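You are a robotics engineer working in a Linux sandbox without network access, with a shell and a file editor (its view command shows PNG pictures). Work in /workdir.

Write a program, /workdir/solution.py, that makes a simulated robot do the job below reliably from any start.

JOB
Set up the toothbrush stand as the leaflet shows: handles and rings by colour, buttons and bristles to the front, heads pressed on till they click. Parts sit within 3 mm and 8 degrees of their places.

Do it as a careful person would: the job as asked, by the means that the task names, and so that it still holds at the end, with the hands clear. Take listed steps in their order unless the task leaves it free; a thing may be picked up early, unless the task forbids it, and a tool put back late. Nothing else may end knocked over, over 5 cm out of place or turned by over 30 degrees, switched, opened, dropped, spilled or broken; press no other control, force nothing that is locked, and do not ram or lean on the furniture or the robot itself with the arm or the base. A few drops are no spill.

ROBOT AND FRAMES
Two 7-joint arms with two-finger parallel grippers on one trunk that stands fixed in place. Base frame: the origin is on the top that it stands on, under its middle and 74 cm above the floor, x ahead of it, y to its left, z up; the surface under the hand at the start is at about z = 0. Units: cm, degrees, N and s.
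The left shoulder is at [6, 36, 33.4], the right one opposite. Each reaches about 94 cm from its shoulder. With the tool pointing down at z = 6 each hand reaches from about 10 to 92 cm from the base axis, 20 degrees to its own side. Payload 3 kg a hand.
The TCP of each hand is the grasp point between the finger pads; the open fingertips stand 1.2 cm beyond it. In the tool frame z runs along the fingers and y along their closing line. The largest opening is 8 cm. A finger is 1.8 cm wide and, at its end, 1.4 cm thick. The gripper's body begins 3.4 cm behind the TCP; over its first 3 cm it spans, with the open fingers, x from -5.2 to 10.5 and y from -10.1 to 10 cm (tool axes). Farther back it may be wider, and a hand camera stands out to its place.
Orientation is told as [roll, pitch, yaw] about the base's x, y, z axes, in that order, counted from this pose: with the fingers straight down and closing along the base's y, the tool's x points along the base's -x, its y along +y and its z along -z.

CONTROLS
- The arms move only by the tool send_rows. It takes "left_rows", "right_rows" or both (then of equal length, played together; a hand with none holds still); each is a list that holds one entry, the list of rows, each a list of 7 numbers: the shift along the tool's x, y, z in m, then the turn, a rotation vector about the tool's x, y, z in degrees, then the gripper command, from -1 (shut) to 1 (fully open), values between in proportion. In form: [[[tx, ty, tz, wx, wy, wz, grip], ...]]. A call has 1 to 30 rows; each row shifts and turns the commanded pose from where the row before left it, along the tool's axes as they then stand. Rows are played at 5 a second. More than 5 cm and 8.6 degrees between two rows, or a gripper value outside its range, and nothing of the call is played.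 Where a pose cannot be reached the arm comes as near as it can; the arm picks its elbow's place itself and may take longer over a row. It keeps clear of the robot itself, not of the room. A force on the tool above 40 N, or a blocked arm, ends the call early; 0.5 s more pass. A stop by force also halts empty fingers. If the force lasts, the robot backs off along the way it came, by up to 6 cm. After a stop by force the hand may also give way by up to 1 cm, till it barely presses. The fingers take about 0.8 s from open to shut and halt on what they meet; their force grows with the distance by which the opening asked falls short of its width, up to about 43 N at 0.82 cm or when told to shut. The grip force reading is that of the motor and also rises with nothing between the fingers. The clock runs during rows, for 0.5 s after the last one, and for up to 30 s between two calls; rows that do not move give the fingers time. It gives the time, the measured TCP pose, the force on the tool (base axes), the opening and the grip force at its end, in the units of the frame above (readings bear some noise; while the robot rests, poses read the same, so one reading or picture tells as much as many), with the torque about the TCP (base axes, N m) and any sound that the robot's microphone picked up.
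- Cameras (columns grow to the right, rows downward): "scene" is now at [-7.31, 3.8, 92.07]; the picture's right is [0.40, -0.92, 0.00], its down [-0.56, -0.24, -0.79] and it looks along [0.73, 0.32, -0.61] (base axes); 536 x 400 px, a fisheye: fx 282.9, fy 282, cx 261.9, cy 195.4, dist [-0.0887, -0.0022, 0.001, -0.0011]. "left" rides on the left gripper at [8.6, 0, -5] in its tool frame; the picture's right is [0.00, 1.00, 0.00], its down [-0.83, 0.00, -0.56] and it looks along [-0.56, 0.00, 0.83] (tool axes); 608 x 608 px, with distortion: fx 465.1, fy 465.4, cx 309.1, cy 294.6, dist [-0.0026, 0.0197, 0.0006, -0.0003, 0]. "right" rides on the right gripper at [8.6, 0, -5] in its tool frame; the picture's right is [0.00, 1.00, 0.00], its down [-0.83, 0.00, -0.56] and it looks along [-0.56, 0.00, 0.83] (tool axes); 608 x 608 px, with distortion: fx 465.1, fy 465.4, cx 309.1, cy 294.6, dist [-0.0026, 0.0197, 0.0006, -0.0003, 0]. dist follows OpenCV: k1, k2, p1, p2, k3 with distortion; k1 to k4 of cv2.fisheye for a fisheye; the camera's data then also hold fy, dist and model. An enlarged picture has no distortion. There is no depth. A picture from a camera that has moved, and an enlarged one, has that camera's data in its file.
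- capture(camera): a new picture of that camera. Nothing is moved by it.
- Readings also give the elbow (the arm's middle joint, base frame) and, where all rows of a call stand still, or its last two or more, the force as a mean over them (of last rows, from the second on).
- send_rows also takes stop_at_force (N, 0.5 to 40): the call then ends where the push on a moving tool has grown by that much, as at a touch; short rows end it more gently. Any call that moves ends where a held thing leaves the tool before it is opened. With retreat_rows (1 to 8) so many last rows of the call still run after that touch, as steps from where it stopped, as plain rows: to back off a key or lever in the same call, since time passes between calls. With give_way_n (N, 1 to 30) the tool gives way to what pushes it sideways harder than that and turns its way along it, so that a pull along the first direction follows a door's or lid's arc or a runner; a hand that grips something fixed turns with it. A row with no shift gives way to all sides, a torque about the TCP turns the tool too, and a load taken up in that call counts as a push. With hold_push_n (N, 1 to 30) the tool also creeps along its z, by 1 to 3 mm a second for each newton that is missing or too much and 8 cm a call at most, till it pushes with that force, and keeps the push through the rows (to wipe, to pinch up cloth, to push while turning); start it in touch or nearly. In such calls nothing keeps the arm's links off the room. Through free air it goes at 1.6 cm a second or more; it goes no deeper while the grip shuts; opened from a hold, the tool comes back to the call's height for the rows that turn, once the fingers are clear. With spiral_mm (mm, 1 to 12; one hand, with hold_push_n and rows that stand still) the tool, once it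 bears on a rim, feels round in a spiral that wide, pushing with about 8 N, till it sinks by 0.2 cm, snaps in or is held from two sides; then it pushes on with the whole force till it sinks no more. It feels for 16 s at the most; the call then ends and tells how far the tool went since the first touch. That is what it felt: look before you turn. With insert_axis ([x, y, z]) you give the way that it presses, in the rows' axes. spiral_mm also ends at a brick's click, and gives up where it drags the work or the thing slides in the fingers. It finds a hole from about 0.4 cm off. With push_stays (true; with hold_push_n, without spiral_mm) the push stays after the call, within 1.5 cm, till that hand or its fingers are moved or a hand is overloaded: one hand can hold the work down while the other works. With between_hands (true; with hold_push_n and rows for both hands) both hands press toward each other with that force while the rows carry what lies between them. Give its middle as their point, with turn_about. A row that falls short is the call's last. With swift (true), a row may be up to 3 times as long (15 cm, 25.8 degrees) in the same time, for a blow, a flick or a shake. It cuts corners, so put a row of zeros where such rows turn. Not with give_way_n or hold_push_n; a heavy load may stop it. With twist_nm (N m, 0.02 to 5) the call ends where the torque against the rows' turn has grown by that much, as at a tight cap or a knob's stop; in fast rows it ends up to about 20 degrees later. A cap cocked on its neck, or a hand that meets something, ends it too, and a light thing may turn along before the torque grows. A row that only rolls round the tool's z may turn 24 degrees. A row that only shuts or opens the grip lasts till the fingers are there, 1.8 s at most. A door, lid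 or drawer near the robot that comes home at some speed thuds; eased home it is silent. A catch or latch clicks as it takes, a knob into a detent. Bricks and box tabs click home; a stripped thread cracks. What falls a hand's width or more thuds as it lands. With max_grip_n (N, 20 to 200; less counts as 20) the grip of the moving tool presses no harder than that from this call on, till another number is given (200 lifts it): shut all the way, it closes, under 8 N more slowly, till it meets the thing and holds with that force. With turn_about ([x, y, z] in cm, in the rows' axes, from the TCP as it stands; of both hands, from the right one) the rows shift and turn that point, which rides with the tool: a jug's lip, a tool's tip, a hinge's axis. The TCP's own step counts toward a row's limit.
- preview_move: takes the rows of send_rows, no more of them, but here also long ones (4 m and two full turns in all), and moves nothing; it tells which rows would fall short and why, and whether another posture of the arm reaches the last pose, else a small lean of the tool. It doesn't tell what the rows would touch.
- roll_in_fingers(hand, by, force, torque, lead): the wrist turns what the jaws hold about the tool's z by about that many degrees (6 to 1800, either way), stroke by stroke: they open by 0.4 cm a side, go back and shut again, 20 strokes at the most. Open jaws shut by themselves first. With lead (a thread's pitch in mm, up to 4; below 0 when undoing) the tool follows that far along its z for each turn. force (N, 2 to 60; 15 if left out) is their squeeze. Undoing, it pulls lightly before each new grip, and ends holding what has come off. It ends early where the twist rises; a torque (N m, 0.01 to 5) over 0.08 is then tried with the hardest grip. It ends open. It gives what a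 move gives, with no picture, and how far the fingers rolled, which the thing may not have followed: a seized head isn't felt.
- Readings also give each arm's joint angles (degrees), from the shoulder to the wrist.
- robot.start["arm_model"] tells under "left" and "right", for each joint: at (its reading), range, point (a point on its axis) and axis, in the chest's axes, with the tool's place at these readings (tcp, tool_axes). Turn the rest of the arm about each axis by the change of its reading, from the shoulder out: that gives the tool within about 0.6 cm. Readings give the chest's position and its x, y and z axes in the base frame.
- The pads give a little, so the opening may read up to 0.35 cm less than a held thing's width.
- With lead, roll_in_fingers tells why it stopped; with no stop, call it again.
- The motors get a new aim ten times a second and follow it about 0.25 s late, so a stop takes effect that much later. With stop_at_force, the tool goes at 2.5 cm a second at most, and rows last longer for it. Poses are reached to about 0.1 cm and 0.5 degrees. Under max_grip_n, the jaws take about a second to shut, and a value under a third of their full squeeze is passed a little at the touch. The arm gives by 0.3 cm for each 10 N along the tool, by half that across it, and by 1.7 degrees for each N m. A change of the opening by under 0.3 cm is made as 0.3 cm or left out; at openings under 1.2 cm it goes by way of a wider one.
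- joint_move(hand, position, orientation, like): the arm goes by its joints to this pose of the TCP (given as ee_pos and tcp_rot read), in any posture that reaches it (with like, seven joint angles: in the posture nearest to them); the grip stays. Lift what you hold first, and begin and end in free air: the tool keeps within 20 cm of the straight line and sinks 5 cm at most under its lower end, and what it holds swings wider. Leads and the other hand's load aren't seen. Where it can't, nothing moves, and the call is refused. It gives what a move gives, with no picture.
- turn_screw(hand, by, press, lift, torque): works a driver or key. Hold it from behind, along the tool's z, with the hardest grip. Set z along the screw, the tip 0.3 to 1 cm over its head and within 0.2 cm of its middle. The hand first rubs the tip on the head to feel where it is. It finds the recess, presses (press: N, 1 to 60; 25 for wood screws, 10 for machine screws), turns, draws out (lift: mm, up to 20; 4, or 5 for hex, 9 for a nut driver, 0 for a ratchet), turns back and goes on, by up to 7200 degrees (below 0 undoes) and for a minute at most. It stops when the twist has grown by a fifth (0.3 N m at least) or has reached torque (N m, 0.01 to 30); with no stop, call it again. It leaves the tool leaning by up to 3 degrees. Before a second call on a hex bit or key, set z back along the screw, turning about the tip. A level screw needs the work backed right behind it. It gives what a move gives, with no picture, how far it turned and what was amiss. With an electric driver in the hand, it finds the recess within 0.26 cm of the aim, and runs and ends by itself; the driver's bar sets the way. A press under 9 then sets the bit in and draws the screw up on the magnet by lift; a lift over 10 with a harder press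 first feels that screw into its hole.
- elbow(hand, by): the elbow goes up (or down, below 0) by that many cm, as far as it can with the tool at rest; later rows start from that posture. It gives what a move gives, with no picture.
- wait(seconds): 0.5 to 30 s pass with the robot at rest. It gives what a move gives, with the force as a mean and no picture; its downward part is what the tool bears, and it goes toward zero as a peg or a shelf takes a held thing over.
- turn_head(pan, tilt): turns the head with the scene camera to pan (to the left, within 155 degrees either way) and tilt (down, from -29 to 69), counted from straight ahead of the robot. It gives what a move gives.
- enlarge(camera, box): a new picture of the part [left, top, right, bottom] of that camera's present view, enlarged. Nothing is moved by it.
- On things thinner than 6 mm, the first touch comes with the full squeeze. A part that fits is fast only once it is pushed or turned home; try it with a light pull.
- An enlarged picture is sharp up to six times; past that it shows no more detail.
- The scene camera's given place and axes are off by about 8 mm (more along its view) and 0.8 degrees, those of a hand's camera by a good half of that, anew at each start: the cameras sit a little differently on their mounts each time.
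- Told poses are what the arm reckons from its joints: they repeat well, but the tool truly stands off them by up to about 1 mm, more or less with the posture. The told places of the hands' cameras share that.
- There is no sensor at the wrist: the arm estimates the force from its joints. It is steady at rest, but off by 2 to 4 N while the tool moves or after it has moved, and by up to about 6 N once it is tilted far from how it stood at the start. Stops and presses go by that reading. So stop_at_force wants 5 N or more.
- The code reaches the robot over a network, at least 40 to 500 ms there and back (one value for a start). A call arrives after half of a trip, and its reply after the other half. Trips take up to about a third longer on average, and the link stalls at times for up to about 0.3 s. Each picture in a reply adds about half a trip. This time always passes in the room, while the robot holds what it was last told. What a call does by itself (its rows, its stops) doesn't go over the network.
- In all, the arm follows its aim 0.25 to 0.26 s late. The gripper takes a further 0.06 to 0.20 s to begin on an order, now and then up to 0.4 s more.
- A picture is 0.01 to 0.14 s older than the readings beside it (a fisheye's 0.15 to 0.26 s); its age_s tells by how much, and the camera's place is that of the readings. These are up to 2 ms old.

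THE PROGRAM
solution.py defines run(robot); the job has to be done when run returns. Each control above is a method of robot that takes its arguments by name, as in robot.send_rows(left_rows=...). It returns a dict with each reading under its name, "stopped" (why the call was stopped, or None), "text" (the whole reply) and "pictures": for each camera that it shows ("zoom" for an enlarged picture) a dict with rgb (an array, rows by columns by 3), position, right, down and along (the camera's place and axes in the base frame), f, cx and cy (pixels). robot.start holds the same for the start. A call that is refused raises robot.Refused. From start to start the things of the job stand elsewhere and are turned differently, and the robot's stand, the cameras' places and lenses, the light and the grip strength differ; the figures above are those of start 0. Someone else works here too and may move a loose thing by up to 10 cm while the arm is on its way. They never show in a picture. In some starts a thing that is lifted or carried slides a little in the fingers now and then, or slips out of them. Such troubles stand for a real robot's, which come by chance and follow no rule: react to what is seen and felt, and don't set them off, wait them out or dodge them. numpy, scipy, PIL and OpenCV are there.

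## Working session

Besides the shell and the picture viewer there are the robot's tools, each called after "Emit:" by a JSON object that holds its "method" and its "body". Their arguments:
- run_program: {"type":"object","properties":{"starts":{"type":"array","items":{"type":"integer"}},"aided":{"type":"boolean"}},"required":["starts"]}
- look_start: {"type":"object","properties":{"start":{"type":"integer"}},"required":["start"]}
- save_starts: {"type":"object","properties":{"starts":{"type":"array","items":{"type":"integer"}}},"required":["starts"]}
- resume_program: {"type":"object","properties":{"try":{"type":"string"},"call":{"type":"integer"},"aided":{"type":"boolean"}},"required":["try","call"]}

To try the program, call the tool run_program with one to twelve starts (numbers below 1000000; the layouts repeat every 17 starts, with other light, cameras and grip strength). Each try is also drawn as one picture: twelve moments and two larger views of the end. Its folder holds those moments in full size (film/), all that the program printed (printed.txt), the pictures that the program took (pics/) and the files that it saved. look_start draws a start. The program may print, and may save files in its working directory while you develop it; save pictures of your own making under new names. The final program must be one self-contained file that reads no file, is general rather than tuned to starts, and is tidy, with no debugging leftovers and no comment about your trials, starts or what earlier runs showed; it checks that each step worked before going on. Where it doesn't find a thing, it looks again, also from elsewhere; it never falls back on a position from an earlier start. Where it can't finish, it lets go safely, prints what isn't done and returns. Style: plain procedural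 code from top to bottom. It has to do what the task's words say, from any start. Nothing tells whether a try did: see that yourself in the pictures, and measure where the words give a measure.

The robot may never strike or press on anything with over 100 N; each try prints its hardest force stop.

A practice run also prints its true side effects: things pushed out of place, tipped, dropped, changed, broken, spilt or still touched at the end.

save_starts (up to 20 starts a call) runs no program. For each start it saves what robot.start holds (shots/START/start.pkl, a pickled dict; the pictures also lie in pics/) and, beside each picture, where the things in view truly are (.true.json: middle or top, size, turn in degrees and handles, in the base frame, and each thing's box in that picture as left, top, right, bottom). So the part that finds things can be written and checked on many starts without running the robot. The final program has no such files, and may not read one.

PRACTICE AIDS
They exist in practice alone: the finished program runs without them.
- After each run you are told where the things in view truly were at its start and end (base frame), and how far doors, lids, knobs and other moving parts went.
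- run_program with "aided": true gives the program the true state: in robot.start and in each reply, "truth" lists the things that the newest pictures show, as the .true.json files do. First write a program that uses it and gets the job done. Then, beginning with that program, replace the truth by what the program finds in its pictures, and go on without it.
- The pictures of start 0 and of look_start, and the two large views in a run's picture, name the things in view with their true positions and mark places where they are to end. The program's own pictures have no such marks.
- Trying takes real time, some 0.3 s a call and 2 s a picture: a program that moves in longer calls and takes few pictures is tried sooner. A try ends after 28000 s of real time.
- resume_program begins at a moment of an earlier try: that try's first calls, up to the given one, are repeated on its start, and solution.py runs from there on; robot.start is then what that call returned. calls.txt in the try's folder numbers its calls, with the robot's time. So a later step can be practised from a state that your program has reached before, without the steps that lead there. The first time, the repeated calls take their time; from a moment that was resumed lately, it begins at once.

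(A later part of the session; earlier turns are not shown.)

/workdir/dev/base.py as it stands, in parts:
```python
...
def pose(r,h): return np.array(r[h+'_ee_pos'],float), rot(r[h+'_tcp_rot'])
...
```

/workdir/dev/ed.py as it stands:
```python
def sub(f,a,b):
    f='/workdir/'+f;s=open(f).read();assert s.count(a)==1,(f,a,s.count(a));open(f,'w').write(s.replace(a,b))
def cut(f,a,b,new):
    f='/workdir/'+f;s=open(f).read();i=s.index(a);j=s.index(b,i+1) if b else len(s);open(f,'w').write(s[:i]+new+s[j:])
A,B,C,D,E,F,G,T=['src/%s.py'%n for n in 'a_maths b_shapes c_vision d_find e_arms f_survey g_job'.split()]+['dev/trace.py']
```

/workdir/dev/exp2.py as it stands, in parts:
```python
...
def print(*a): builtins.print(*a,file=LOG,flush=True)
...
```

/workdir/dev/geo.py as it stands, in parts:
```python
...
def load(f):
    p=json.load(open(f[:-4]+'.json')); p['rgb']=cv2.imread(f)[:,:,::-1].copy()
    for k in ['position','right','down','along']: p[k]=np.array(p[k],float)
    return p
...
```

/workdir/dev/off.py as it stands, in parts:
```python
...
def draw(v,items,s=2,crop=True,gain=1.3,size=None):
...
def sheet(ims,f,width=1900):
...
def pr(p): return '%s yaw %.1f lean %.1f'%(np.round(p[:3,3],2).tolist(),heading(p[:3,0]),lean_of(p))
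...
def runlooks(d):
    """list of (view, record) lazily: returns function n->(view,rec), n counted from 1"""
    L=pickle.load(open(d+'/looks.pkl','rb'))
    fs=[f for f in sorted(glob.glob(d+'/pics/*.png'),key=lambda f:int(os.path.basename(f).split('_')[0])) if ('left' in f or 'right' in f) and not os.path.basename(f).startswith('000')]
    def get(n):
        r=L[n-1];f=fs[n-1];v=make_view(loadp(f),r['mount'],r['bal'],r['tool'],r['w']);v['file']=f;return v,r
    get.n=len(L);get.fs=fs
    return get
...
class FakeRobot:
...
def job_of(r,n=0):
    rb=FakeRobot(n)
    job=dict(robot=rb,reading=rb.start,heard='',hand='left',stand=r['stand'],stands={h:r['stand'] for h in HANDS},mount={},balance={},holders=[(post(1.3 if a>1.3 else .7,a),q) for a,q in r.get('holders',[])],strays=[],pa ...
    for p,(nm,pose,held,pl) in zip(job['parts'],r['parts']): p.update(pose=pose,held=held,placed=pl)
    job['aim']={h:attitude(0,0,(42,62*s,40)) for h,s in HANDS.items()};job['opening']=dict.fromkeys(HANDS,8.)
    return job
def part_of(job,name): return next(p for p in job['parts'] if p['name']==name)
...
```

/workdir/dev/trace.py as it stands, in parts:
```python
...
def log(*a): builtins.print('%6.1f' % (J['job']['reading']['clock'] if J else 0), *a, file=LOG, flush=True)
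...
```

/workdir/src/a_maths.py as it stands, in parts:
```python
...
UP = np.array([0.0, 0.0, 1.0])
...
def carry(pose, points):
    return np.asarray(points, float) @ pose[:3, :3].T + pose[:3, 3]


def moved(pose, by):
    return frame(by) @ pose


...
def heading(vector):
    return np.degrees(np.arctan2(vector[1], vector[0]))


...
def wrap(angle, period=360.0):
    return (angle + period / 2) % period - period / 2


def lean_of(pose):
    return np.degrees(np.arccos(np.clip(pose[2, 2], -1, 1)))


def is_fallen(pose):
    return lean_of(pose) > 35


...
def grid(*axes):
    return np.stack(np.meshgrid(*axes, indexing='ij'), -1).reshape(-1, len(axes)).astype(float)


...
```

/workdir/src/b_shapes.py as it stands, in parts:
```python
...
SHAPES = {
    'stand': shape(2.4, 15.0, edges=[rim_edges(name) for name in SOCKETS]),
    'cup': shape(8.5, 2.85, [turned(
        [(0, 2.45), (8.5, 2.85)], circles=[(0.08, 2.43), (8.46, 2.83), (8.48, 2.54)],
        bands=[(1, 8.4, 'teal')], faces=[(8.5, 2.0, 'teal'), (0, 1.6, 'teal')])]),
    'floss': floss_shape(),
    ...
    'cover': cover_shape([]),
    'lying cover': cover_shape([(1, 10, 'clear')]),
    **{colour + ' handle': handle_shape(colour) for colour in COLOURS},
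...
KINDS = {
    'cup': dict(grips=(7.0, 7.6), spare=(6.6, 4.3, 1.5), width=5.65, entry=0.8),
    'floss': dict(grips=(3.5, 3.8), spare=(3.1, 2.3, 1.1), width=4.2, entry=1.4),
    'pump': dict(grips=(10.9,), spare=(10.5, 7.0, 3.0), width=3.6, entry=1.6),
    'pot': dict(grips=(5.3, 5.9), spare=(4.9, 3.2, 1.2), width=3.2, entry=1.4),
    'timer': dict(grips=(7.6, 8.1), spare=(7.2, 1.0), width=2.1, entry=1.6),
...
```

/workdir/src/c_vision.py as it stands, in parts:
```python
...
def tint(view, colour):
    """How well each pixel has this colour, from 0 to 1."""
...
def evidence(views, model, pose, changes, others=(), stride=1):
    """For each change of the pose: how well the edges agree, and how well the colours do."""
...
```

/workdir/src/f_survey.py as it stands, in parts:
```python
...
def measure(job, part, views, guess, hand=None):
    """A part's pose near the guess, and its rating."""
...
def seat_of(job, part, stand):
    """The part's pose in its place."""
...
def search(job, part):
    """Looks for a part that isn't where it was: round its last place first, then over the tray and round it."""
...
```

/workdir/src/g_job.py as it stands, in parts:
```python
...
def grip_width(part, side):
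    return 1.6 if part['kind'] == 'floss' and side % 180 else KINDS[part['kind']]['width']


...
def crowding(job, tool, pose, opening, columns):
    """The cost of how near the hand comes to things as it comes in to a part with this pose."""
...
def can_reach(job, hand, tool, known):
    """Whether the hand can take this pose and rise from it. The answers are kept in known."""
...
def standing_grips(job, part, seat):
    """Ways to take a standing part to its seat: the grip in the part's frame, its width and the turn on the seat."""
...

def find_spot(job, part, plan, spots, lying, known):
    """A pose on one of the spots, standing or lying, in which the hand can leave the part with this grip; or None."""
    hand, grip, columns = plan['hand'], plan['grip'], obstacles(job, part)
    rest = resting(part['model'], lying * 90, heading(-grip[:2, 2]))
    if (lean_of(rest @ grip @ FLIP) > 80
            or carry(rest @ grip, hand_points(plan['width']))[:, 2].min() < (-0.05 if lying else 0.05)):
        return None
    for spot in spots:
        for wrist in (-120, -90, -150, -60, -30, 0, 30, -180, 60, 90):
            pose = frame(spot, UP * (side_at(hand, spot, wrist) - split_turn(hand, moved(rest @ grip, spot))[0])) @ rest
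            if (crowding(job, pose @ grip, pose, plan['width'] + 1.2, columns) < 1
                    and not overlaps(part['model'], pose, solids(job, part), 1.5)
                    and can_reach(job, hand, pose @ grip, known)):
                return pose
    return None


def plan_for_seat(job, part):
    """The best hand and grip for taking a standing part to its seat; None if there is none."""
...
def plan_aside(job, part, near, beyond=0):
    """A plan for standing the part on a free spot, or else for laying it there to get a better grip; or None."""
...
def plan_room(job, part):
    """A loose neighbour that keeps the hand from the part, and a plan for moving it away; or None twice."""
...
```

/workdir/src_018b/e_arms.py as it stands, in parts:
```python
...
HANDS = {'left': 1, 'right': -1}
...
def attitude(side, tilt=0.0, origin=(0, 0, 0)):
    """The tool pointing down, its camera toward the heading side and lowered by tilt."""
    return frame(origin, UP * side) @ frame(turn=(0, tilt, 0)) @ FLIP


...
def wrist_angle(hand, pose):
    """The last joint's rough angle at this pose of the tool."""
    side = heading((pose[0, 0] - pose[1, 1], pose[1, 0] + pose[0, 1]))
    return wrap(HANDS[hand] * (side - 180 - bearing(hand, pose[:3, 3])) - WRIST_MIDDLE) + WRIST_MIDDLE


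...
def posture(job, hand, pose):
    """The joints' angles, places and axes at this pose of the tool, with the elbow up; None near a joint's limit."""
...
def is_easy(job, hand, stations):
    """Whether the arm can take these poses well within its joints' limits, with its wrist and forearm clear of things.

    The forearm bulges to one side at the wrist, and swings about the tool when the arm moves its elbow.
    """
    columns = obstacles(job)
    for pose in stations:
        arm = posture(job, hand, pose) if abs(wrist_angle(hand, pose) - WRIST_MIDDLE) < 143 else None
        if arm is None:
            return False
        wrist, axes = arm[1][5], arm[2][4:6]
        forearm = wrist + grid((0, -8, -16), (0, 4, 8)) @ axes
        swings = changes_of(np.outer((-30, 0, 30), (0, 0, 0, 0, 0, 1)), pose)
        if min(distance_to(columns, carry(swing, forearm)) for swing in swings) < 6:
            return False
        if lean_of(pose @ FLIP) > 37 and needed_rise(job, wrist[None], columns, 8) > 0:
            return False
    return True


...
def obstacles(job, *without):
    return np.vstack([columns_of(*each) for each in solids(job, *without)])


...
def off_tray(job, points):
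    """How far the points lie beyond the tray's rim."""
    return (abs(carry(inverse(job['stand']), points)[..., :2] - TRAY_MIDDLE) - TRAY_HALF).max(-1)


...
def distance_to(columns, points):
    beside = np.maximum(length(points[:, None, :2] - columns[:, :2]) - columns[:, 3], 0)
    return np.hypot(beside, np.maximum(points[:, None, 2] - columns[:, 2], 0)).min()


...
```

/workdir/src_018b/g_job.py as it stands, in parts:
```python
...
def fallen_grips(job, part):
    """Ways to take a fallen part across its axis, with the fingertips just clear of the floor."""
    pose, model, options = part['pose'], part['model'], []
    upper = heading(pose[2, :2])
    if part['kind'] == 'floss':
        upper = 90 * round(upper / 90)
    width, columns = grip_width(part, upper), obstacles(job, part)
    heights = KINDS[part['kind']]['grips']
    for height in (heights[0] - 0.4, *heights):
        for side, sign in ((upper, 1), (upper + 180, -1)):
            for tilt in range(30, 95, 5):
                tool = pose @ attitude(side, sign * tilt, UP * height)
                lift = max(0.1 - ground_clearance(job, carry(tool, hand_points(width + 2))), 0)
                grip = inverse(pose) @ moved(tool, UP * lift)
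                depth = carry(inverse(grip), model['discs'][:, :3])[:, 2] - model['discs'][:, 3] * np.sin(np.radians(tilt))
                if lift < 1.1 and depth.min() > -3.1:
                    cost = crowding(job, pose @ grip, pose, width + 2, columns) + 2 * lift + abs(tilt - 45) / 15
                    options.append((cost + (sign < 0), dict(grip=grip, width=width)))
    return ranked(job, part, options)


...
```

```bash
cd /workdir && cat > dev/tplan.py <<'EOF'
exec(open('/workdir/dev/off.py').read())
import re,multiprocessing as mp
cv2.setNumThreads(1)
def in_reach(job,hand,stations): return True
def desc(r): return r and (r['hand'], 'side', round(heading(r['grip'][:3, 0])), 'tilt', round(180 - lean_of(r['grip'])), 'at', np.round(r['grip'][:3, 3], 2).tolist(), ('turn', round(heading(r['turn'][:3, 0]))) if r['spot'] is None else ('spot', pr(r['spot'])))
def one(a):
    d,name,n=a;L=pickle.load(open(d+'/looks.pkl','rb'))
    if n>=len(L): return '%s %s: no later look'%(d,name)
    job=job_of(L[n]);p=part_of(job,name)
    for q in job['parts']: q['clicked']=q['kind']=='head' and q['placed']
    if p['pose'] is None: return '%s %s: no pose'%(d,name)
    o='%s %s %s'%(d[-9:],name,pr(p['pose']))
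    for k in range(6):
        t=time.process_time();pose=p['pose']
        plan=plan_for_seat(job,p) or plan_aside(job,p,pose[:3,3]);thing=p
        if plan is None: thing,plan=plan_room(job,p)
        o+='\n     %s %s %.0fs'%(thing and thing['name'],desc(plan),time.process_time()-t)
        if plan is None or plan['spot'] is None: break
        thing.update(pose=plan['spot'],placed=False)
    return o
if __name__=='__main__':
    A=[]
    for d in sorted(glob.glob('/workdir/runs/'+sys.argv[1])):
        n=0
        for l in open(d+'/log.txt'):
            m=re.search(r' == (.*?) (AGAIN)?$',l)
            if m: name=m.group(1)
            m=re.search(r'#(\d+)',l)
            if m: n=int(m.group(1))
            if 'SEARCH' in l: n+=0
            if 'plan None' in l: A.append((d,name,n+int(sys.argv[2])))
    with mp.Pool(2) as P:
        for o in P.imap(one,A): print(o,flush=True)
EOF
python dev/tplan.py '018_*' 4
```

```text
_start200 green head [43.46, -10.69, 2.25] yaw 8.6 lean 0.1
     first cup ('right', 'side', -164, 'tilt', 8, 'at', [0.0, 0.0, 7.6], ('spot', '[62.07, -6.06, 0.94] yaw 132.3 lean 0.0')) 39s
     green head ('right', 'side', -120, 'tilt', 15, 'at', [0.0, 0.0, 3.9], ('turn', 0)) 2s
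_start203 green ring [27.68, -28.99, 0.92] yaw -45.0 lean 0.0
     green ring ('left', 'side', -168, 'tilt', 0, 'at', [0.0, 0.0, 1.37], ('spot', '[53.18, -7.83, 0.94] yaw -84.9 lean 0.0')) 13s
     green ring ('left', 'side', 180, 'tilt', 0, 'at', [0.0, 0.0, 1.35], ('spot', '[57.18, -3.83, 0.94] yaw -67.9 lean 0.0')) 13s
     green ring ('right', 'side', -120, 'tilt', 0, 'at', [0.0, 0.0, 1.35], ('turn', 60)) 1s
_start203 blue ring [32.26, -24.4, 0.92] yaw -45.0 lean 0.0
     blue ring ('left', 'side', 15, 'tilt', 0, 'at', [0.0, 0.0, 1.35], ('turn', 30)) 1s
_start204 red handle [50.94, -13.81, 2.04] yaw 156.0 lean 89.4
     red handle ('right', 'side', -56, 'tilt', 98, 'at', [0.34, -1.02, 8.01], ('spot', '[66.09, 0.42, 2.17] yaw 148.2 lean 90.0')) 2s
     red handle ('left', 'side', -56, 'tilt', 75, 'at', [0.11, -0.16, 11.4], ('spot', '[42.13, 26.05, 0.82] yaw 161.1 lean 0.0')) 3s
     red handle ('left', 'side', -30, 'tilt', 15, 'at', [0.0, 0.0, 11.85], ('turn', 0)) 2s
_start205 red head [43.18, -6.39, 2.3] yaw -9.1 lean 0.0
     first cup ('right', 'side', -167, 'tilt', 8, 'at', [0.0, -0.0, 7.0], ('spot', '[62.17, -5.98, 0.82] yaw 134.8 lean 0.0')) 67s
     second cup ('left', 'side', 76, 'tilt', 45, 'at', [0.0, 0.0, 7.6], ('spot', '[62.17, 6.02, 0.82] yaw 135.9 lean 0.0')) 40s
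     red head ('right', 'side', -135, 'tilt', 25, 'at', [0.0, 0.0, 3.9], ('turn', 0)) 3s
_start207 green handle [40.71, -13.61, 2.67] yaw 162.8 lean 97.1
     blue head ('right', 'side', -36, 'tilt', 0, 'at', [-0.0, 0.0, 3.9], ('spot', '[62.07, -5.93, 0.88] yaw 3.8 lean 0.0')) 16s
     green handle ('right', 'side', 177, 'tilt', 98, 'at', [0.18, -0.01, 4.98], ('spot', '[64.12, 6.5, 2.23] yaw 126.2 lean 90.0')) 3s
     green handle ('left', 'side', 177, 'tilt', 105, 'at', [0.19, -0.01, 5.0], ('spot', '[64.32, 14.21, 2.23] yaw 123.5 lean 90.0')) 3s
     green handle ('left', 'side', 177, 'tilt', 105, 'at', [0.19, -0.01, 5.0], ('spot', '[64.32, 14.21, 2.23] yaw 123.5 lean 90.0')) 3s
     green handle ('left', 'side', 177, 'tilt', 105, 'at', [0.19, -0.01, 5.0], ('spot', '[64.32, 14.21, 2.23] yaw 123.5 lean 90.0')) 3s
     green handle ('left', 'side', 177, 'tilt', 105, 'at', [0.19, -0.01, 5.0], ('spot', '[64.32, 14.21, 2.23] yaw 123.5 lean 90.0')) 3s
/workdir/runs/018_start207 blue cover: no later look
_start208 green cover [45.09, 4.77, 2.26] yaw -0.0 lean 0.2
     timer ('left', 'side', 174, 'tilt', 30, 'at', [0.0, -0.0, 7.6], ('spot', '[62.1, 5.97, 0.98] yaw -112.3 lean 0.0')) 95s
     pump ('left', 'side', 144, 'tilt', 15, 'at', [0.0, 0.0, 10.9], ('spot', '[62.1, -6.03, 0.98] yaw -120.9 lean 0.0')) 73s
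     green cover ('right', 'side', -165, 'tilt', 25, 'at', [0.0, 0.0, 9.3], ('turn', 120)) 4s
_start209 pump [45.23, 13.44, 4.77] yaw 146.0 lean 100.1
     blue cover ('left', 'side', 34, 'tilt', 15, 'at', [-0.0, 0.0, 9.3], ('spot', '[42.06, 38.05, 0.94] yaw -0.4 lean 0.0')) 20s
     pump ('right', 'side', 15, 'tilt', 75, 'at', [0.0, 0.0, 7.0], ('spot', '[38.64, 20.17, 2.76] yaw 149.8 lean 90.0')) 2s
     pump ('right', 'side', -165, 'tilt', 75, 'at', [-0.0, 0.0, 7.0], ('spot', '[58.06, 10.05, 0.94] yaw -63.1 lean 0.0')) 4s
     pump ('right', 'side', 0, 'tilt', 0, 'at', [0.0, 0.0, 10.9], ('turn', 0)) 3s
_start211 blue head [51.83, -20.21, 2.3] yaw 4.0 lean 0.1
     blue head ('right', 'side', -27, 'tilt', 37, 'at', [0.0, 0.0, 3.9], ('spot', '[58.04, -20.02, 0.94] yaw -15.6 lean 0.0')) 16s
     blue head ('left', 'side', 15, 'tilt', 15, 'at', [0.0, 0.0, 3.9], ('turn', 0)) 3s
_start214 blue ring [52.54, 7.06, 2.37] yaw -0.0 lean 0.0
     blue handle ('left', 'side', 31, 'tilt', 15, 'at', [-0.0, 0.0, 11.85], ('spot', '[42.12, 35.94, 0.86] yaw 28.6 lean 0.0')) 32s
     green head ('right', 'side', -51, 'tilt', 0, 'at', [0.0, -0.0, 3.9], ('spot', '[46.12, -12.06, 0.86] yaw 21.8 lean 0.0')) 39s
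     None None 42s
/workdir/runs/018_start214 green head: no later look
```

```bash
cd /workdir && cat > /tmp/e2.py <<'EOF'
exec(open('/workdir/dev/ed.py').read())
sub(G,'''def find_spot(job, part, plan, spots, lying, known):''','''def lies_handy(job, part, pose, columns):
    """Whether a part that lies so is on the tray, and could be taken by its top and stood up."""
    upper = heading(pose[2, :2])
    tool = moved(pose @ attitude(upper, 52, UP * KINDS[part['kind']]['grips'][0]), UP)
    return (off_tray(job, carry(pose, part['model']['discs'][:, :3])).max() < -1.5
            and crowding(job, tool, pose, grip_width(part, round(upper)) + 2, columns) < np.inf
            and any(is_easy(job, hand, [tool]) for hand in HANDS))


def find_spot(job, part, plan, spots, lying, known):''')
sub(G,'''                    and can_reach(job, hand, pose @ grip, known)):
                return pose''','''                    and (not lying or lies_handy(job, part, pose, columns))
                    and can_reach(job, hand, pose @ grip, known)):
                return pose''')
sub(G,"    return 1.6 if part['kind'] == 'floss' and side % 180 else","    return 1.6 if part['kind'] == 'floss' and abs(wrap(side, 180)) > 45 else")
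sub(G,"grip_width(part, round(upper))","grip_width(part, upper)")
EOF
python /tmp/e2.py; cat > dev/tnominal.py <<'EOF'
exec(open('/workdir/dev/tplan.py').read().split('def one')[0])
def one(d):
    L=pickle.load(open(d+'/looks.pkl','rb'))
    r=next(r for r in L if all(p is not None for n,p,h,pl in r['parts']) and r.get('holders'))
    job=job_of(r);o=d[-12:]+' '+pr(job['stand'])
    for p in job['parts']:
        t=time.process_time();plan=plan_for_seat(job,p)
        if plan is None: o+='\n   %s NONE'%p['name'];p.update(pose=seat_of(job,p,job['stand']),placed=True);continue
        seat=seat_of(job,p,job['stand'])@plan['turn'];h=plan['hand']
        o+='\n   %-13s %s s%4d t%2d z%.1f turn%4d  w %4d %4d %.0fs'%(p['name'],h[0],heading(plan['grip'][:3,0]),180-lean_of(plan['grip']),plan['grip'][2,3],round(heading(plan['turn'][:3,0])),wrist_angle(h,p['pose']@plan['grip']),wrist_angle(h,seat@plan['grip']),time.process_time()-t)
        job['hand']=h;p.update(pose=seat,placed=True)
    return o
if __name__=='__main__':
    with mp.Pool(2) as P: R=[o.split('\n') for o in P.imap(one,[glob.glob('/workdir/runs/'+a)[0] for a in sys.argv[1:]])]
    for k in range(0,len(R),2):
        for rows in zip(*R[k:k+2]): print(' | '.join(x.ljust(70) for x in rows))
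EOF
python dev/tnominal.py 018_start204 018_start211 018_start214 018_start203; python dev/tplan.py '018_start207' 4
```

```text
018_start204 [46.11, 2.01, 2.43] yaw -0.0 lean 0.0                     | 018_start211 [46.04, -8.02, 2.34] yaw 0.0 lean 0.0                    
   first cup     r s   0 t 0 z7.0 turn -30  w -120 -112 6s             |    first cup     r s   0 t 0 z7.0 turn -30  w -125 -124 6s            
   second cup    r s   0 t 0 z7.0 turn -45  w -116  -91 6s             |    second cup    r s   0 t 0 z7.0 turn -45  w -120 -100 6s            
   floss         r s   0 t 0 z3.8 turn   0  w -149 -126 1s             |    floss         r s   0 t 0 z3.8 turn   0  w -158 -133 1s            
   pump          l s  14 t14 z10.9 turn   0  w -164 -125 3s            |    pump          l s  14 t14 z10.9 turn   0  w -153 -117 2s           
   pot           r s  29 t 0 z5.3 turn   0  w -171 -160 6s             |    pot           r s -90 t 0 z5.3 turn   0  w  -58  -47 6s            
   timer         r s   0 t 0 z7.6 turn-120  w -135  -13 5s             |    timer         r s   0 t 0 z7.6 turn-120  w -141  -21 5s            
   red handle    r s -29 t 0 z11.8 turn   0  w -132 -117 2s            |    red handle    r s -29 t 0 z11.8 turn   0  w -147 -128 2s           
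   green handle  r s -29 t 0 z11.8 turn   0  w -122 -112 2s            |    green handle  r s -29 t 0 z11.8 turn   0  w -136 -121 2s           
   blue handle   r s -29 t 0 z11.8 turn   0  w -143 -107 2s            |    blue handle   r s -45 t 0 z11.8 turn   0  w -144 -100 2s           
   red ring      r s -14 t 0 z1.4 turn   0  w -146 -132 1s             |    red ring      r s -14 t 0 z1.4 turn   0  w -156 -143 1s            
   green ring    r s -45 t 0 z1.4 turn  45  w -129 -142 1s             |    green ring    r s -45 t 0 z1.4 turn  30  w -140 -136 1s            
   blue ring     r s -14 t 0 z1.4 turn  15  w -152 -137 1s             |    blue ring     r s -14 t 0 z1.4 turn   0  w -163 -130 1s            
   red head      r s   0 t 0 z3.9 turn   0  w -166 -147 2s             |    red head      r s   0 t 0 z3.9 turn   0  w -185 -158 2s            
   green head    r s   0 t 0 z3.9 turn   0  w -173 -142 2s             |    green head    r s   0 t14 z3.9 turn   0  w -178 -151 2s            
   blue head     r s   0 t25 z3.9 turn   0  w -160 -137 2s             |    blue head     r s   0 t25 z3.9 turn   0  w -170 -145 2s            
   red cover     l s  45 t14 z8.4 turn -45  w -135 -133 5s             |    red cover     l s  29 t14 z8.4 turn -30  w -138 -127 5s            
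   green cover   l s  29 t14 z8.4 turn  15  w -142  -92 5s             |    green cover   r s -29 t 0 z8.4 turn -15  w -103 -106 5s            
   blue cover    l s  29 t14 z8.4 turn  15  w -134  -97 5s             |    blue cover    r s   0 t 0 z8.4 turn -45  w -129 -100 5s            
018_start214 [46.11, 11.97, 2.39] yaw -0.0 lean 0.0                    | 018_start203 [41.18, 4.17, 2.34] yaw -45.0 lean 0.0                   
   first cup     r s   0 t 0 z7.0 turn -30  w -116 -104 6s             |    first cup     r s   0 t 0 z7.0 turn  30  w  -83 -110 6s            
   second cup    l s  29 t14 z7.6 turn  15  w -164  -98 6s             |    second cup    l s 105 t15 z7.6 turn -60  w -114 -134 6s            
   floss         r s   0 t 0 z3.8 turn   0  w -142 -121 1s             |    floss         r s   0 t 0 z3.8 turn   0  w -103  -83 1s            
   pump          l s  14 t14 z10.9 turn   0  w -174 -136 2s            |    pump          l s  59 t 0 z10.9 turn   0  w -149 -128 2s           
   pot           r s  29 t 0 z5.3 turn   0  w -165 -155 6s             |    pot           r s  29 t 0 z5.3 turn   0  w -130 -119 6s            
   timer         l s  29 t14 z8.1 turn  30  w -140  -97 5s             |    timer         r s   0 t 0 z7.6 turn-120  w  -99   30 5s            
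   red handle    r s -29 t 0 z11.8 turn   0  w -119 -109 2s            |    red handle    l s   0 t14 z11.8 turn   0  w -149 -170 2s           
   green handle  r s -29 t 0 z11.8 turn   0  w -112 -104 2s            |    green handle  r s  29 t14 z11.8 turn   0  w -106 -118 2s           
   blue handle   r s -29 t 0 z11.8 turn   0  w -129 -101 2s            |    blue handle   l s  29 t14 z11.8 turn   0  w -112 -153 2s           
   red ring      r s -14 t 0 z1.4 turn  15  w -137 -139 1s             |    red ring      r s   0 t 0 z1.4 turn   0  w -107  -88 1s            
   green ring    r s -29 t 0 z1.4 turn  30  w -134 -134 1s             |    green ring    l s  14 t 0 z1.4 turn  30  w -138 -132 1s            
   blue ring     r s -14 t 0 z1.4 turn  15  w -143 -131 1s             |    blue ring     l s  14 t 0 z1.4 turn  30  w -143 -138 1s            
   red head      r s   0 t 0 z3.9 turn   0  w -161 -139 2s             |    red head      l s   0 t14 z3.9 turn   0  w -150 -170 2s            
   green head    r s -14 t 0 z3.9 turn   0  w -132 -119 2s             |    green head    l s   0 t14 z3.9 turn   0  w -156 -177 2s            
   blue head     r s   0 t 0 z3.9 turn   0  w -153 -131 2s             |    blue head     r s   0 t25 z3.9 turn   0  w  -91  -88 2s            
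   red cover     l s  45 t14 z9.3 turn -45  w -139 -140 5s             |    red cover     l s  75 t 0 z8.4 turn -45  w -139 -140 5s            
   green cover   l s  59 t14 z8.4 turn -15  w -132 -100 6s             |    green cover   l s  75 t 0 z9.3 turn -30  w -128 -132 5s            
   blue cover    l s  45 t14 z8.4 turn   0  w -131 -106 5s             |    blue cover    l s  75 t 0 z8.4 turn -30  w -134 -138 5s            
_start207 green handle [40.71, -13.61, 2.67] yaw 162.8 lean 97.1
     blue head ('right', 'side', -36, 'tilt', 0, 'at', [-0.0, 0.0, 3.9], ('spot', '[62.07, -5.93, 0.88] yaw 3.8 lean 0.0')) 15s
     first cup ('right', 'side', -75, 'tilt', 0, 'at', [0.0, -0.0, 7.6], ('spot', '[62.07, 6.07, 0.88] yaw 51.9 lean 0.0')) 23s
     green head ('right', 'side', -131, 'tilt', 0, 'at', [0.0, 0.0, 3.9], ('spot', '[50.07, -17.93, 0.88] yaw 93.4 lean 0.0')) 21s
     green head ('right', 'side', 135, 'tilt', 0, 'at', [0.0, 0.0, 3.9], ('spot', '[50.07, -17.93, 0.88] yaw -172.7 lean 0.0')) 21s
     green head ('right', 'side', 45, 'tilt', 0, 'at', [0.0, -0.0, 3.9], ('spot', '[50.07, -17.93, 0.88] yaw -82.7 lean 0.0')) 21s
     green head ('right', 'side', 0, 'tilt', 0, 'at', [0.0, 0.0, 3.9], ('spot', '[50.07, -17.93, 0.88] yaw -37.7 lean 0.0')) 22s
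/workdir/runs/018_start207 blue cover: no later look
```

```bash
cd /workdir && grep -E " == | plan " runs/017_start14/log.txt | paste - - | cut -c1-170; cat > /tmp/t1.py <<'EOF'
exec(open('/workdir/dev/tplan.py').read().split('def one')[0])
L=pickle.load(open('/workdir/runs/018_start203/looks.pkl','rb'))
r=next(r for r in L if all(p is not None for n,p,h,pl in r['parts']) and r.get('holders'))
job=job_of(r)
for p in job['parts'][:6]: p.update(pose=seat_of(job,p,job['stand']),placed=True)
p=job['parts'][6];seat=seat_of(job,p,job['stand']);print(pr(p['pose']),pr(seat))
for plan in standing_grips(job,p,seat)[:12]:
    h=plan['hand'];o=str(desc(plan))
    for end in (p['pose'],seat):
        for up in (11,0):
            t=moved(end@plan['grip'],UP*up);a=posture(job,h,t)
            o+=' | %s %s'%(is_easy(job,h,[t]),None if a is None else int(a[0][3]))
    print(o)
EOF
python /tmp/t1.py
```

```text
 115.1 == first cup 	 115.1   plan ('left', 'side', 30, 'tilt', 0, 'at', [0.0, 0.0, 7.0], ('turn', 0)) 5.8s
 167.5 == second cup 	 167.5   plan ('left', 'side', 45, 'tilt', 0, 'at', [0.0, 0.0, 7.0], ('turn', 0)) 5.6s
 204.1 == floss 	 213.3   plan ('right', 'side', -90, 'tilt', 0, 'at', [0.0, 0.0, 3.8], ('turn', 180)) 0.9s
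 243.8 == pump 	 255.7   plan ('left', 'side', 30, 'tilt', 0, 'at', [0.0, 0.0, 10.9], ('turn', 0)) 2.8s
 290.1 == pot 	 290.1   plan ('left', 'side', 30, 'tilt', 0, 'at', [0.0, 0.0, 5.3], ('turn', 0)) 5.6s
 321.7 == timer 	 321.7   plan ('left', 'side', 15, 'tilt', 0, 'at', [0.0, 0.0, 7.6], ('turn', 45)) 5.9s
 354.2 == red handle 	 354.2   plan ('left', 'side', 30, 'tilt', 0, 'at', [0.0, 0.0, 11.85], ('turn', 0)) 2.9s
 388.7 == green handle 	 388.7   plan ('left', 'side', 30, 'tilt', 0, 'at', [0.0, 0.0, 11.85], ('turn', 0)) 2.9s
 422.0 == blue handle 	 422.0   plan ('left', 'side', 30, 'tilt', 0, 'at', [0.0, 0.0, 11.85], ('turn', 0)) 2.4s
 455.7 == red ring 	 463.4   plan ('right', 'side', 0, 'tilt', 0, 'at', [0.0, 0.0, 1.35], ('turn', 0)) 0.6s
 490.6 == green ring 	 498.8   plan ('left', 'side', 0, 'tilt', 0, 'at', [0.0, 0.0, 1.35], ('turn', 0)) 0.7s
 534.1 == blue ring 	 534.1   plan ('left', 'side', 0, 'tilt', 0, 'at', [0.0, 0.0, 1.35], ('turn', 0)) 0.6s
 563.7 == red head 	 563.7   plan ('left', 'side', 15, 'tilt', 0, 'at', [0.0, 0.0, 3.9], ('turn', 0)) 2.4s
 602.1 == green head 	 602.1   plan ('left', 'side', 0, 'tilt', 0, 'at', [0.0, 0.0, 3.9], ('turn', 0)) 2.3s
 640.0 == blue head 	 649.7   plan ('right', 'side', 0, 'tilt', 25, 'at', [0.0, 0.0, 3.9], ('turn', 0)) 2.3s
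 687.2 == red cover 	 699.2   plan ('left', 'side', 30, 'tilt', 0, 'at', [0.0, 0.0, 8.4], ('turn', -30)) 4.5s
 738.0 == green cover 	 738.0   plan ('left', 'side', 30, 'tilt', 0, 'at', [0.0, 0.0, 8.4], ('turn', 15)) 4.3s
 779.2 == blue cover 	 779.2   plan ('left', 'side', 30, 'tilt', 0, 'at', [0.0, 0.0, 8.4], ('turn', 15)) 4.6s
 835.0 == red ring AGAIN	
[18.42, -11.97, 0.89] yaw -45.2 lean 0.2 [35.23, -5.45, 2.34] yaw -45.0 lean 0.0
('right', 'side', -30, 'tilt', 0, 'at', [0.0, 0.0, 11.85], ('turn', 0)) | False None | False None | True 148 | True 152
('right', 'side', 30, 'tilt', 0, 'at', [0.0, 0.0, 11.85], ('turn', 0)) | False None | False None | True 148 | True 152
('left', 'side', 30, 'tilt', 0, 'at', [0.0, 0.0, 11.85], ('turn', 0)) | True 135 | False 138 | True 132 | True 136
('right', 'side', -45, 'tilt', 0, 'at', [0.0, 0.0, 11.85], ('turn', 0)) | False None | False None | True 148 | True 152
('right', 'side', 45, 'tilt', 0, 'at', [0.0, 0.0, 11.85], ('turn', 0)) | False None | False None | True 148 | True 152
('left', 'side', 45, 'tilt', 0, 'at', [0.0, 0.0, 11.85], ('turn', 0)) | True 135 | False 138 | True 132 | True 136
('right', 'side', -60, 'tilt', 0, 'at', [0.0, 0.0, 11.85], ('turn', 0)) | False None | False None | True 148 | True 152
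('right', 'side', 0, 'tilt', 15, 'at', [0.0, 0.0, 11.85], ('turn', 0)) | False None | False None | True 147 | True 150
('right', 'side', 60, 'tilt', 0, 'at', [0.0, 0.0, 11.85], ('turn', 0)) | False None | False None | True 148 | True 152
('left', 'side', 60, 'tilt', 0, 'at', [0.0, 0.0, 11.85], ('turn', 0)) | True 135 | False 138 | True 132 | True 136
('right', 'side', -45, 'tilt', 15, 'at', [0.0, 0.0, 11.85], ('turn', 0)) | False None | False None | True 154 | True 156
('right', 'side', 45, 'tilt', 15, 'at', [0.0, 0.0, 11.85], ('turn', 0)) | False None | False None | True 140 | True 144
```

```bash
cd /workdir && cat >> /tmp/t1.py <<'EOF'
plan=standing_grips(job,p,seat)[2];t=p['pose']@plan['grip'];a=posture(job,'left',t);print(np.round(a[0]),np.round(a[1],1),np.round(a[2],2),t[:3,3])
wrist,axes=a[1][5],a[2][4:6];f=wrist+grid((0,-8,-16),(0,4,8))@axes;print(np.round(f,1),distance_to(obstacles(job),f))
EOF
python /tmp/t1.py | tail -26; grep -n -i -B2 -A12 "blocked\|above 40" runs/018_start200/log.txt | cut -c1-220 | head -50
```

```text
('right', 'side', 60, 'tilt', 0, 'at', [0.0, 0.0, 11.85], ('turn', 0)) | False None | False None | True 148 | True 152
('left', 'side', 60, 'tilt', 0, 'at', [0.0, 0.0, 11.85], ('turn', 0)) | True 135 | False 138 | True 132 | True 136
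('right', 'side', -45, 'tilt', 15, 'at', [0.0, 0.0, 11.85], ('turn', 0)) | False None | False None | True 154 | True 156
('right', 'side', 45, 'tilt', 15, 'at', [0.0, 0.0, 11.85], ('turn', 0)) | False None | False None | True 140 | True 144
[  69.   12.    6.  138.   -2.   30. -118.] [[  6.   36.   33.4]
 [  6.   36.   33.4]
 [  8.3  29.9  64.3]
 [ 10.4  22.1  62.6]
 [ 16.5  -3.4  33.5]
 [ 16.5  -3.4  33.5]
 [ 18.5 -12.   22.7]] [[ 0.    0.   -1.  ]
 [ 0.93  0.35  0.  ]
 [-0.07  0.19 -0.98]
 [ 0.97  0.26 -0.02]
 [-0.11  0.49  0.87]
 [ 0.97  0.23 -0.  ]
 [ 0.   -0.    1.  ]] [ 18.44590288 -11.99411414  12.73659306]
[[ 16.5  -3.4  33.5]
 [ 20.4  -2.5  33.5]
 [ 24.3  -1.6  33.4]
 [ 17.4  -7.3  26.5]
 [ 21.3  -6.4  26.5]
 [ 25.2  -5.5  26.5]
 [ 18.3 -11.2  19.6]
 [ 22.2 -10.3  19.6]
 [ 26.1  -9.4  19.6]] 3.76256118451235
214- 735.4   front 0.0 -> [62.07, -9.93, 0.74] y111.1 l0.1
215- 736.9     J7 [-5.4, 35.7, 31.6, 111.2, -28.2, 40.6, 111.9]
216: 739.1     mv r [62.06, -9.93, 4.64] err [-0.01, 0.1, 2.13] F [-0.6, 0.9, -0.2] w 3.31 [2, 38, 23, 111, -24, 36, 110] ['stop_at_force'] stopped in row 9 (right hand): the arm was blocked (forearm on something outside
217- 739.1     J7 [2.0, 37.6, 23.4, 110.6, -24.2, 36.4, 109.5]
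218- 741.0   LOSE green head 0.56
219- 741.0   pick False w 3.31
220- 741.0 == green head AGAIN
221- 763.4   recheck #86 3 views
222- 763.4   check#86 False [0.0, 0.0, 0.0] yaw -0.0 lean 0.2 0.00
223- 763.4   front 9.0 -> [43.46, -10.69, 2.25] y8.6 l0.1
224- 763.4   SEARCH green head [43.46, -10.69, 2.25] y8.6 l0.1 2s
225- 763.4   plan None 2.4s
226- 763.4 FAILED green head
227- 763.4 GAVE UP green head
228- 763.4 == blue head 
```

```bash
cd /workdir && cat > /tmp/t2.py <<'EOF'
exec(open('/workdir/dev/off.py').read())
rb=FakeRobot()
for h in HANDS:
    m=rb.start['arm_model'][h];print(h,np.round(m['at']));print(np.c_[np.round(m['point'],1),np.round(m['axis'],2)])
EOF
python /tmp/t2.py; ls runs/018_start200/film runs/018_start200/*.png
```

```text
left [ 15.  -4.   6. 130.   1.  55.  21.]
[[ 6.00e+00  3.60e+01  0.00e+00  0.00e+00  0.00e+00 -1.00e+00]
 [ 6.00e+00  3.60e+01  0.00e+00  2.70e-01  9.60e-01  0.00e+00]
 [ 3.70e+00  3.66e+01  3.15e+01  7.00e-02 -2.00e-02 -1.00e+00]
 [ 1.13e+01  3.36e+01  3.21e+01  3.60e-01  9.30e-01  1.00e-02]
 [ 4.50e+01  2.06e+01  1.67e+01 -7.60e-01  2.90e-01  5.80e-01]
 [ 4.50e+01  2.06e+01  1.67e+01  3.60e-01  9.30e-01  0.00e+00]
 [ 5.32e+01  1.74e+01  6.00e+00  0.00e+00 -0.00e+00  1.00e+00]]
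right [ 10.  -4.   6. 136.   0.  48.  15.]
[[ 6.00e+00 -3.60e+01  0.00e+00  0.00e+00  0.00e+00  1.00e+00]
 [ 6.00e+00 -3.60e+01  0.00e+00 -1.80e-01  9.80e-01  0.00e+00]
 [ 4.00e+00 -3.64e+01  3.15e+01 -6.00e-02 -1.00e-02  1.00e+00]
 [ 1.20e+01 -3.41e+01  3.21e+01 -2.70e-01  9.60e-01 -1.00e-02]
 [ 4.46e+01 -2.50e+01  1.23e+01  7.10e-01  2.00e-01 -6.70e-01]
 [ 4.46e+01 -2.50e+01  1.23e+01 -2.70e-01  9.60e-01 -0.00e+00]
 [ 5.31e+01 -2.27e+01  1.60e+00  0.00e+00 -0.00e+00 -1.00e+00]]
runs/018_start200/film.png

runs/018_start200/film:
00_0s.png
01_40s.png
02_62s.png
03_101s.png
04_158s.png
05_219s.png
06_273s.png
07_380s.png
08_468s.png
09_666s.png
10_783s.png
11_897s.png
```

```bash
cd /workdir && python -c "
import cv2,numpy as np
a=[cv2.imread('runs/018_start200/film/%s.png'%n) for n in ('00_0s','06_273s')];print(a[0].shape)
cv2.imwrite('view/f.png',np.hstack(a))"
```

```text
(400, 640, 3)
```

View /workdir/view/f.png

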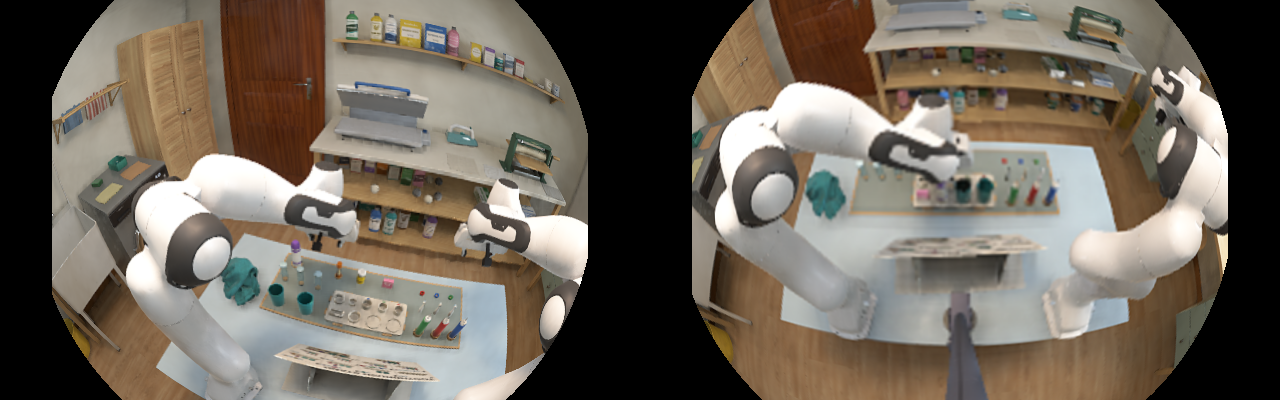

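```bash
cd /workdir && cat > /tmp/e3.py <<'EOF'
exec(open('/workdir/dev/ed.py').read())
sub(E,"forearm = wrist + grid((0, -8, -16), (0, 4, 8)) @ axes","forearm = wrist + HANDS[hand] * grid((0, 8, 16), (0, -4, -8)) @ axes")
sub(E,"The forearm bulges to one side at the wrist,","The forearm bulges inward at the wrist,")
EOF
python /tmp/e3.py; python dev/tnominal.py 018_start204 018_start211 018_start214 018_start203
```

```text
018_start204 [46.11, 2.01, 2.43] yaw -0.0 lean 0.0                     | 018_start211 [46.04, -8.02, 2.34] yaw 0.0 lean 0.0                    
   first cup     l s  29 t 0 z7.0 turn   0  w -131  -99 6s             |    first cup     l s  14 t 0 z7.0 turn  15  w -133  -93 6s            
   second cup    l s  45 t 0 z7.0 turn   0  w -133  -89 6s             |    second cup    l s  29 t 0 z7.0 turn  15  w -132  -82 6s            
   floss         l s  90 t 0 z3.8 turn   0  w  -53  -57 1s             |    floss         r s   0 t 0 z3.8 turn   0  w -158 -133 1s            
   pump          l s  14 t 0 z10.9 turn   0  w -164 -125 3s            |    pump          l s   0 t 0 z10.9 turn   0  w -168 -132 3s           
   pot           l s  29 t 0 z5.3 turn   0  w -122 -122 6s             |    pot           l s  29 t 0 z5.3 turn   0  w -115 -112 6s            
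   timer         l s  29 t 0 z7.6 turn  30  w -130  -87 6s             |    timer         l s  14 t 0 z7.6 turn  45  w -137  -78 6s            
   red handle    r s -29 t 0 z11.8 turn   0  w -132 -117 2s            |    red handle    r s -29 t 0 z11.8 turn   0  w -147 -128 2s           
   green handle  r s -29 t 0 z11.8 turn   0  w -122 -112 2s            |    green handle  r s -29 t 0 z11.8 turn   0  w -136 -121 2s           
   blue handle   r s -29 t 0 z11.8 turn   0  w -143 -107 2s            |    blue handle   r s -45 t 0 z11.8 turn   0  w -144 -100 2s           
   red ring      r s -14 t 0 z1.4 turn   0  w -146 -132 1s             |    red ring      r s -14 t 0 z1.4 turn   0  w -156 -143 1s            
   green ring    r s -45 t 0 z1.4 turn  45  w -129 -142 1s             |    green ring    r s -45 t 0 z1.4 turn  30  w -140 -136 1s            
   blue ring     r s -14 t 0 z1.4 turn  15  w -152 -137 1s             |    blue ring     r s -14 t 0 z1.4 turn   0  w -163 -130 1s            
   red head      r s   0 t 0 z3.9 turn   0  w -166 -147 2s             |    red head      r s   0 t 0 z3.9 turn   0  w -185 -158 2s            
   green head    r s   0 t 0 z3.9 turn   0  w -173 -142 2s             |    green head    r s   0 t14 z3.9 turn   0  w -178 -151 2s            
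   blue head     r s   0 t25 z3.9 turn   0  w -160 -137 2s             |    blue head     r s   0 t25 z3.9 turn   0  w -170 -145 2s            
   red cover     l s  45 t 0 z8.4 turn -45  w -135 -133 5s             |    red cover     l s  29 t 0 z8.4 turn -30  w -138 -127 5s            
   green cover   l s  29 t 0 z8.4 turn  15  w -142  -92 5s             |    green cover   l s  29 t 0 z8.4 turn  15  w -123  -86 5s            
   blue cover    l s  29 t 0 z8.4 turn  15  w -134  -97 5s             |    blue cover    l s  29 t 0 z8.4 turn  15  w -130  -89 5s            
018_start214 [46.11, 11.97, 2.39] yaw -0.0 lean 0.0                    | 018_start203 [41.18, 4.17, 2.34] yaw -45.0 lean 0.0                   
   first cup     l s  45 t 0 z7.0 turn -15  w -131 -106 6s             |    first cup     l s  59 t 0 z7.0 turn -30  w -149 -139 6s            
   second cup    l s  45 t 0 z7.0 turn   0  w -149  -98 6s             |    second cup    l s  45 t 0 z7.0 turn   0  w -174 -134 6s            
   floss         l s  90 t 0 z3.8 turn   0  w  -61  -70 1s             |    floss         r s   0 t 0 z3.8 turn   0  w -103  -83 1s            
   pump          l s  14 t 0 z10.9 turn   0  w -174 -136 2s            |    pump          l s  59 t 0 z10.9 turn   0  w -149 -128 3s           
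   pot           l s  29 t 0 z5.3 turn   0  w -131 -133 6s             |    pot           r s  29 t 0 z5.3 turn   0  w -130 -119 6s            
   timer         l s  29 t 0 z7.6 turn  30  w -140  -97 5s             |    timer         r s   0 t 0 z7.6 turn-120  w  -99   30 5s            
   red handle    r s -29 t 0 z11.8 turn   0  w -119 -109 2s            |    red handle    l s  29 t 0 z11.8 turn   0  w -119 -140 2s           
   green handle  r s -29 t 0 z11.8 turn   0  w -112 -104 2s            |    green handle  l s  29 t 0 z11.8 turn   0  w -126 -147 2s           
   blue handle   r s -29 t 0 z11.8 turn   0  w -129 -101 2s            |    blue handle   l s  45 t 0 z11.8 turn   0  w  -97 -138 2s           
   red ring      r s -14 t 0 z1.4 turn  15  w -137 -139 1s             |    red ring      r s   0 t 0 z1.4 turn   0  w -107  -88 1s            
   green ring    r s -29 t 0 z1.4 turn  30  w -134 -134 1s             |    green ring    l s  14 t 0 z1.4 turn  30  w -138 -132 1s            
   blue ring     r s -14 t 0 z1.4 turn  15  w -143 -131 1s             |    blue ring     l s  14 t 0 z1.4 turn  30  w -143 -138 1s            
   red head      r s   0 t 0 z3.9 turn   0  w -161 -139 2s             |    red head      l s   0 t 0 z3.9 turn   0  w -150 -170 2s            
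   green head    r s -14 t 0 z3.9 turn   0  w -132 -119 2s             |    green head    l s   0 t 0 z3.9 turn   0  w -156 -177 2s            
   blue head     r s   0 t 0 z3.9 turn   0  w -153 -131 2s             |    blue head     r s   0 t25 z3.9 turn   0  w  -91  -88 2s            
   red cover     l s  45 t 0 z8.4 turn -45  w -139 -140 5s             |    red cover     l s  75 t 0 z8.4 turn -45  w -139 -140 5s            
   green cover   l s  59 t 0 z8.4 turn -15  w -132 -100 5s             |    green cover   l s  75 t 0 z8.4 turn -30  w -128 -132 5s            
   blue cover    l s  45 t 0 z8.4 turn   0  w -131 -106 5s             |    blue cover    l s  75 t 0 z8.4 turn -30  w -134 -138 5s            
```

```bash
cd /workdir && cat > /tmp/t3.py <<'EOF'
exec(open('/workdir/dev/off.py').read())
g=runlooks('/workdir/runs/018_start208');v,r=g(91);job=job_of(r);p=next(q for q in job['parts'] if q['kind']=='cover' and q['pose'] is not None and is_fallen(q['pose']))
P,rt=measure(job,p,[v],p['pose'],r['hand']);print(v['camera'][2,3],pr(P),rt,evidence([v],SHAPES['lying cover'],P,np.eye(4)[None]))
sheet([draw(v,[(p['model'],P)],s=1,crop=False),np.repeat((tint(v,'clear')*255).astype(np.uint8)[::-1,::-1,None],3,2)],'/workdir/view/f.png')
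EOF
python /tmp/t3.py
```

```text
16.780658790210914 [54.07, 27.0, 2.24] yaw -67.7 lean 85.4 0.5324129876521589 (array([0.55019064]), array([0.57626451]))
```

View /workdir/view/f.png

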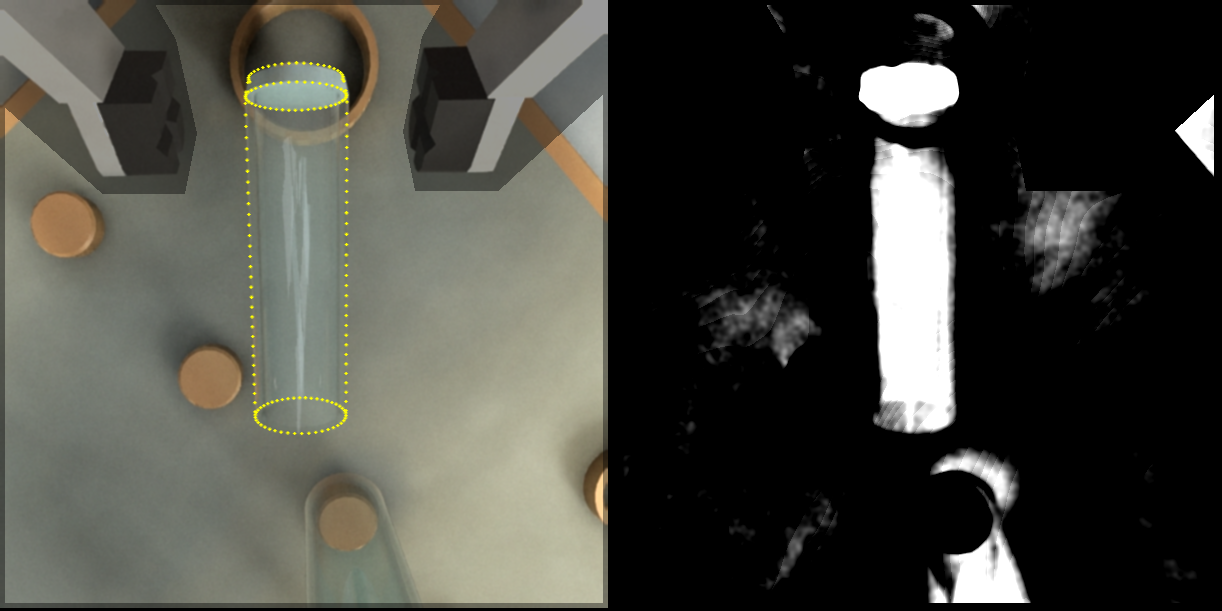

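```bash
cd /workdir && for r in 018 016 015; do python dev/dsum.py $r 2>/dev/null | grep -E "^##|floss|timer" | grep -B1 -E "floss|timer"; done | cut -c1-200; grep -n -A12 -E "DROP (floss|timer)" runs/018_*/log.txt | grep -E "look#|SEARCH|fallen" | cut -c1-190
```

```text
## 203  848.2 e
   timer: DROP[47.5,6.8,14.1] | ok S(l0.2) t15 ok
--
## 205  829.8 e
   timer: DROP[48.7,8.4,11.6] ok
--
## 209  976.5 e
   floss: DROP[42.5,12.8,9.7] | chkF chkF S(l10.6) t0 ok
--
## 214  832.8 e
   timer: DROP[48.7,18.5,11.2] ok
runs/018_start203/log.txt-85- 428.5   SEARCH timer [47.52, 6.8, 2.29] y-45.0 l0.2 2s
runs/018_start203/log.txt-87- 443.1   look#47 [47.52, 6.82, 2.31] y-45.0 l0.3 0.64 | T [-0.1, -0.0, -0.0] y-120.0 l0
runs/018_start205/log.txt-81- 340.0   look#43 [41.63, -25.42, 0.81] y-0.7 l0.0 0.77 | T [-0.0, -0.1, 0.1] y90.0 l0
runs/018_start209/log.txt-41- 247.8   fallen? floss 90 [43.45, 14.56, 4.79] y-6.9 l100.4 0.22 31s  | T [-0.7, 0.1, 0.8] y90.0 l20 <<<
runs/018_start209/log.txt-42- 247.8   fallen? floss 60 [42.99, 14.35, 5.3] y27.8 l79.7 0.20 21s  | T [-0.7, 0.3, -0.5] y90.0 l20 <<<
runs/018_start209/log.txt-43- 247.8   fallen? floss 25 [43.38, 11.81, 6.43] y174.3 l148.4 0.23 19s  | T [0.3, 0.3, 0.7] y90.0 l20 <<<
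runs/018_start209/log.txt-46- 296.7   SEARCH floss [42.34, 12.66, 2.86] y1.4 l10.6 80s
runs/018_start209/log.txt-48- 305.6   look#33 [42.44, 12.85, 2.94] y-0.3 l10.5 0.73 | T [0.0, -0.0, -0.0] y90.0 l20 <<<
runs/018_start214/log.txt-95- 400.6   look#49 [41.59, -15.56, 0.82] y-0.2 l0.1 0.65 | T [0.0, 0.1, 0.1] y90.0 l0
```

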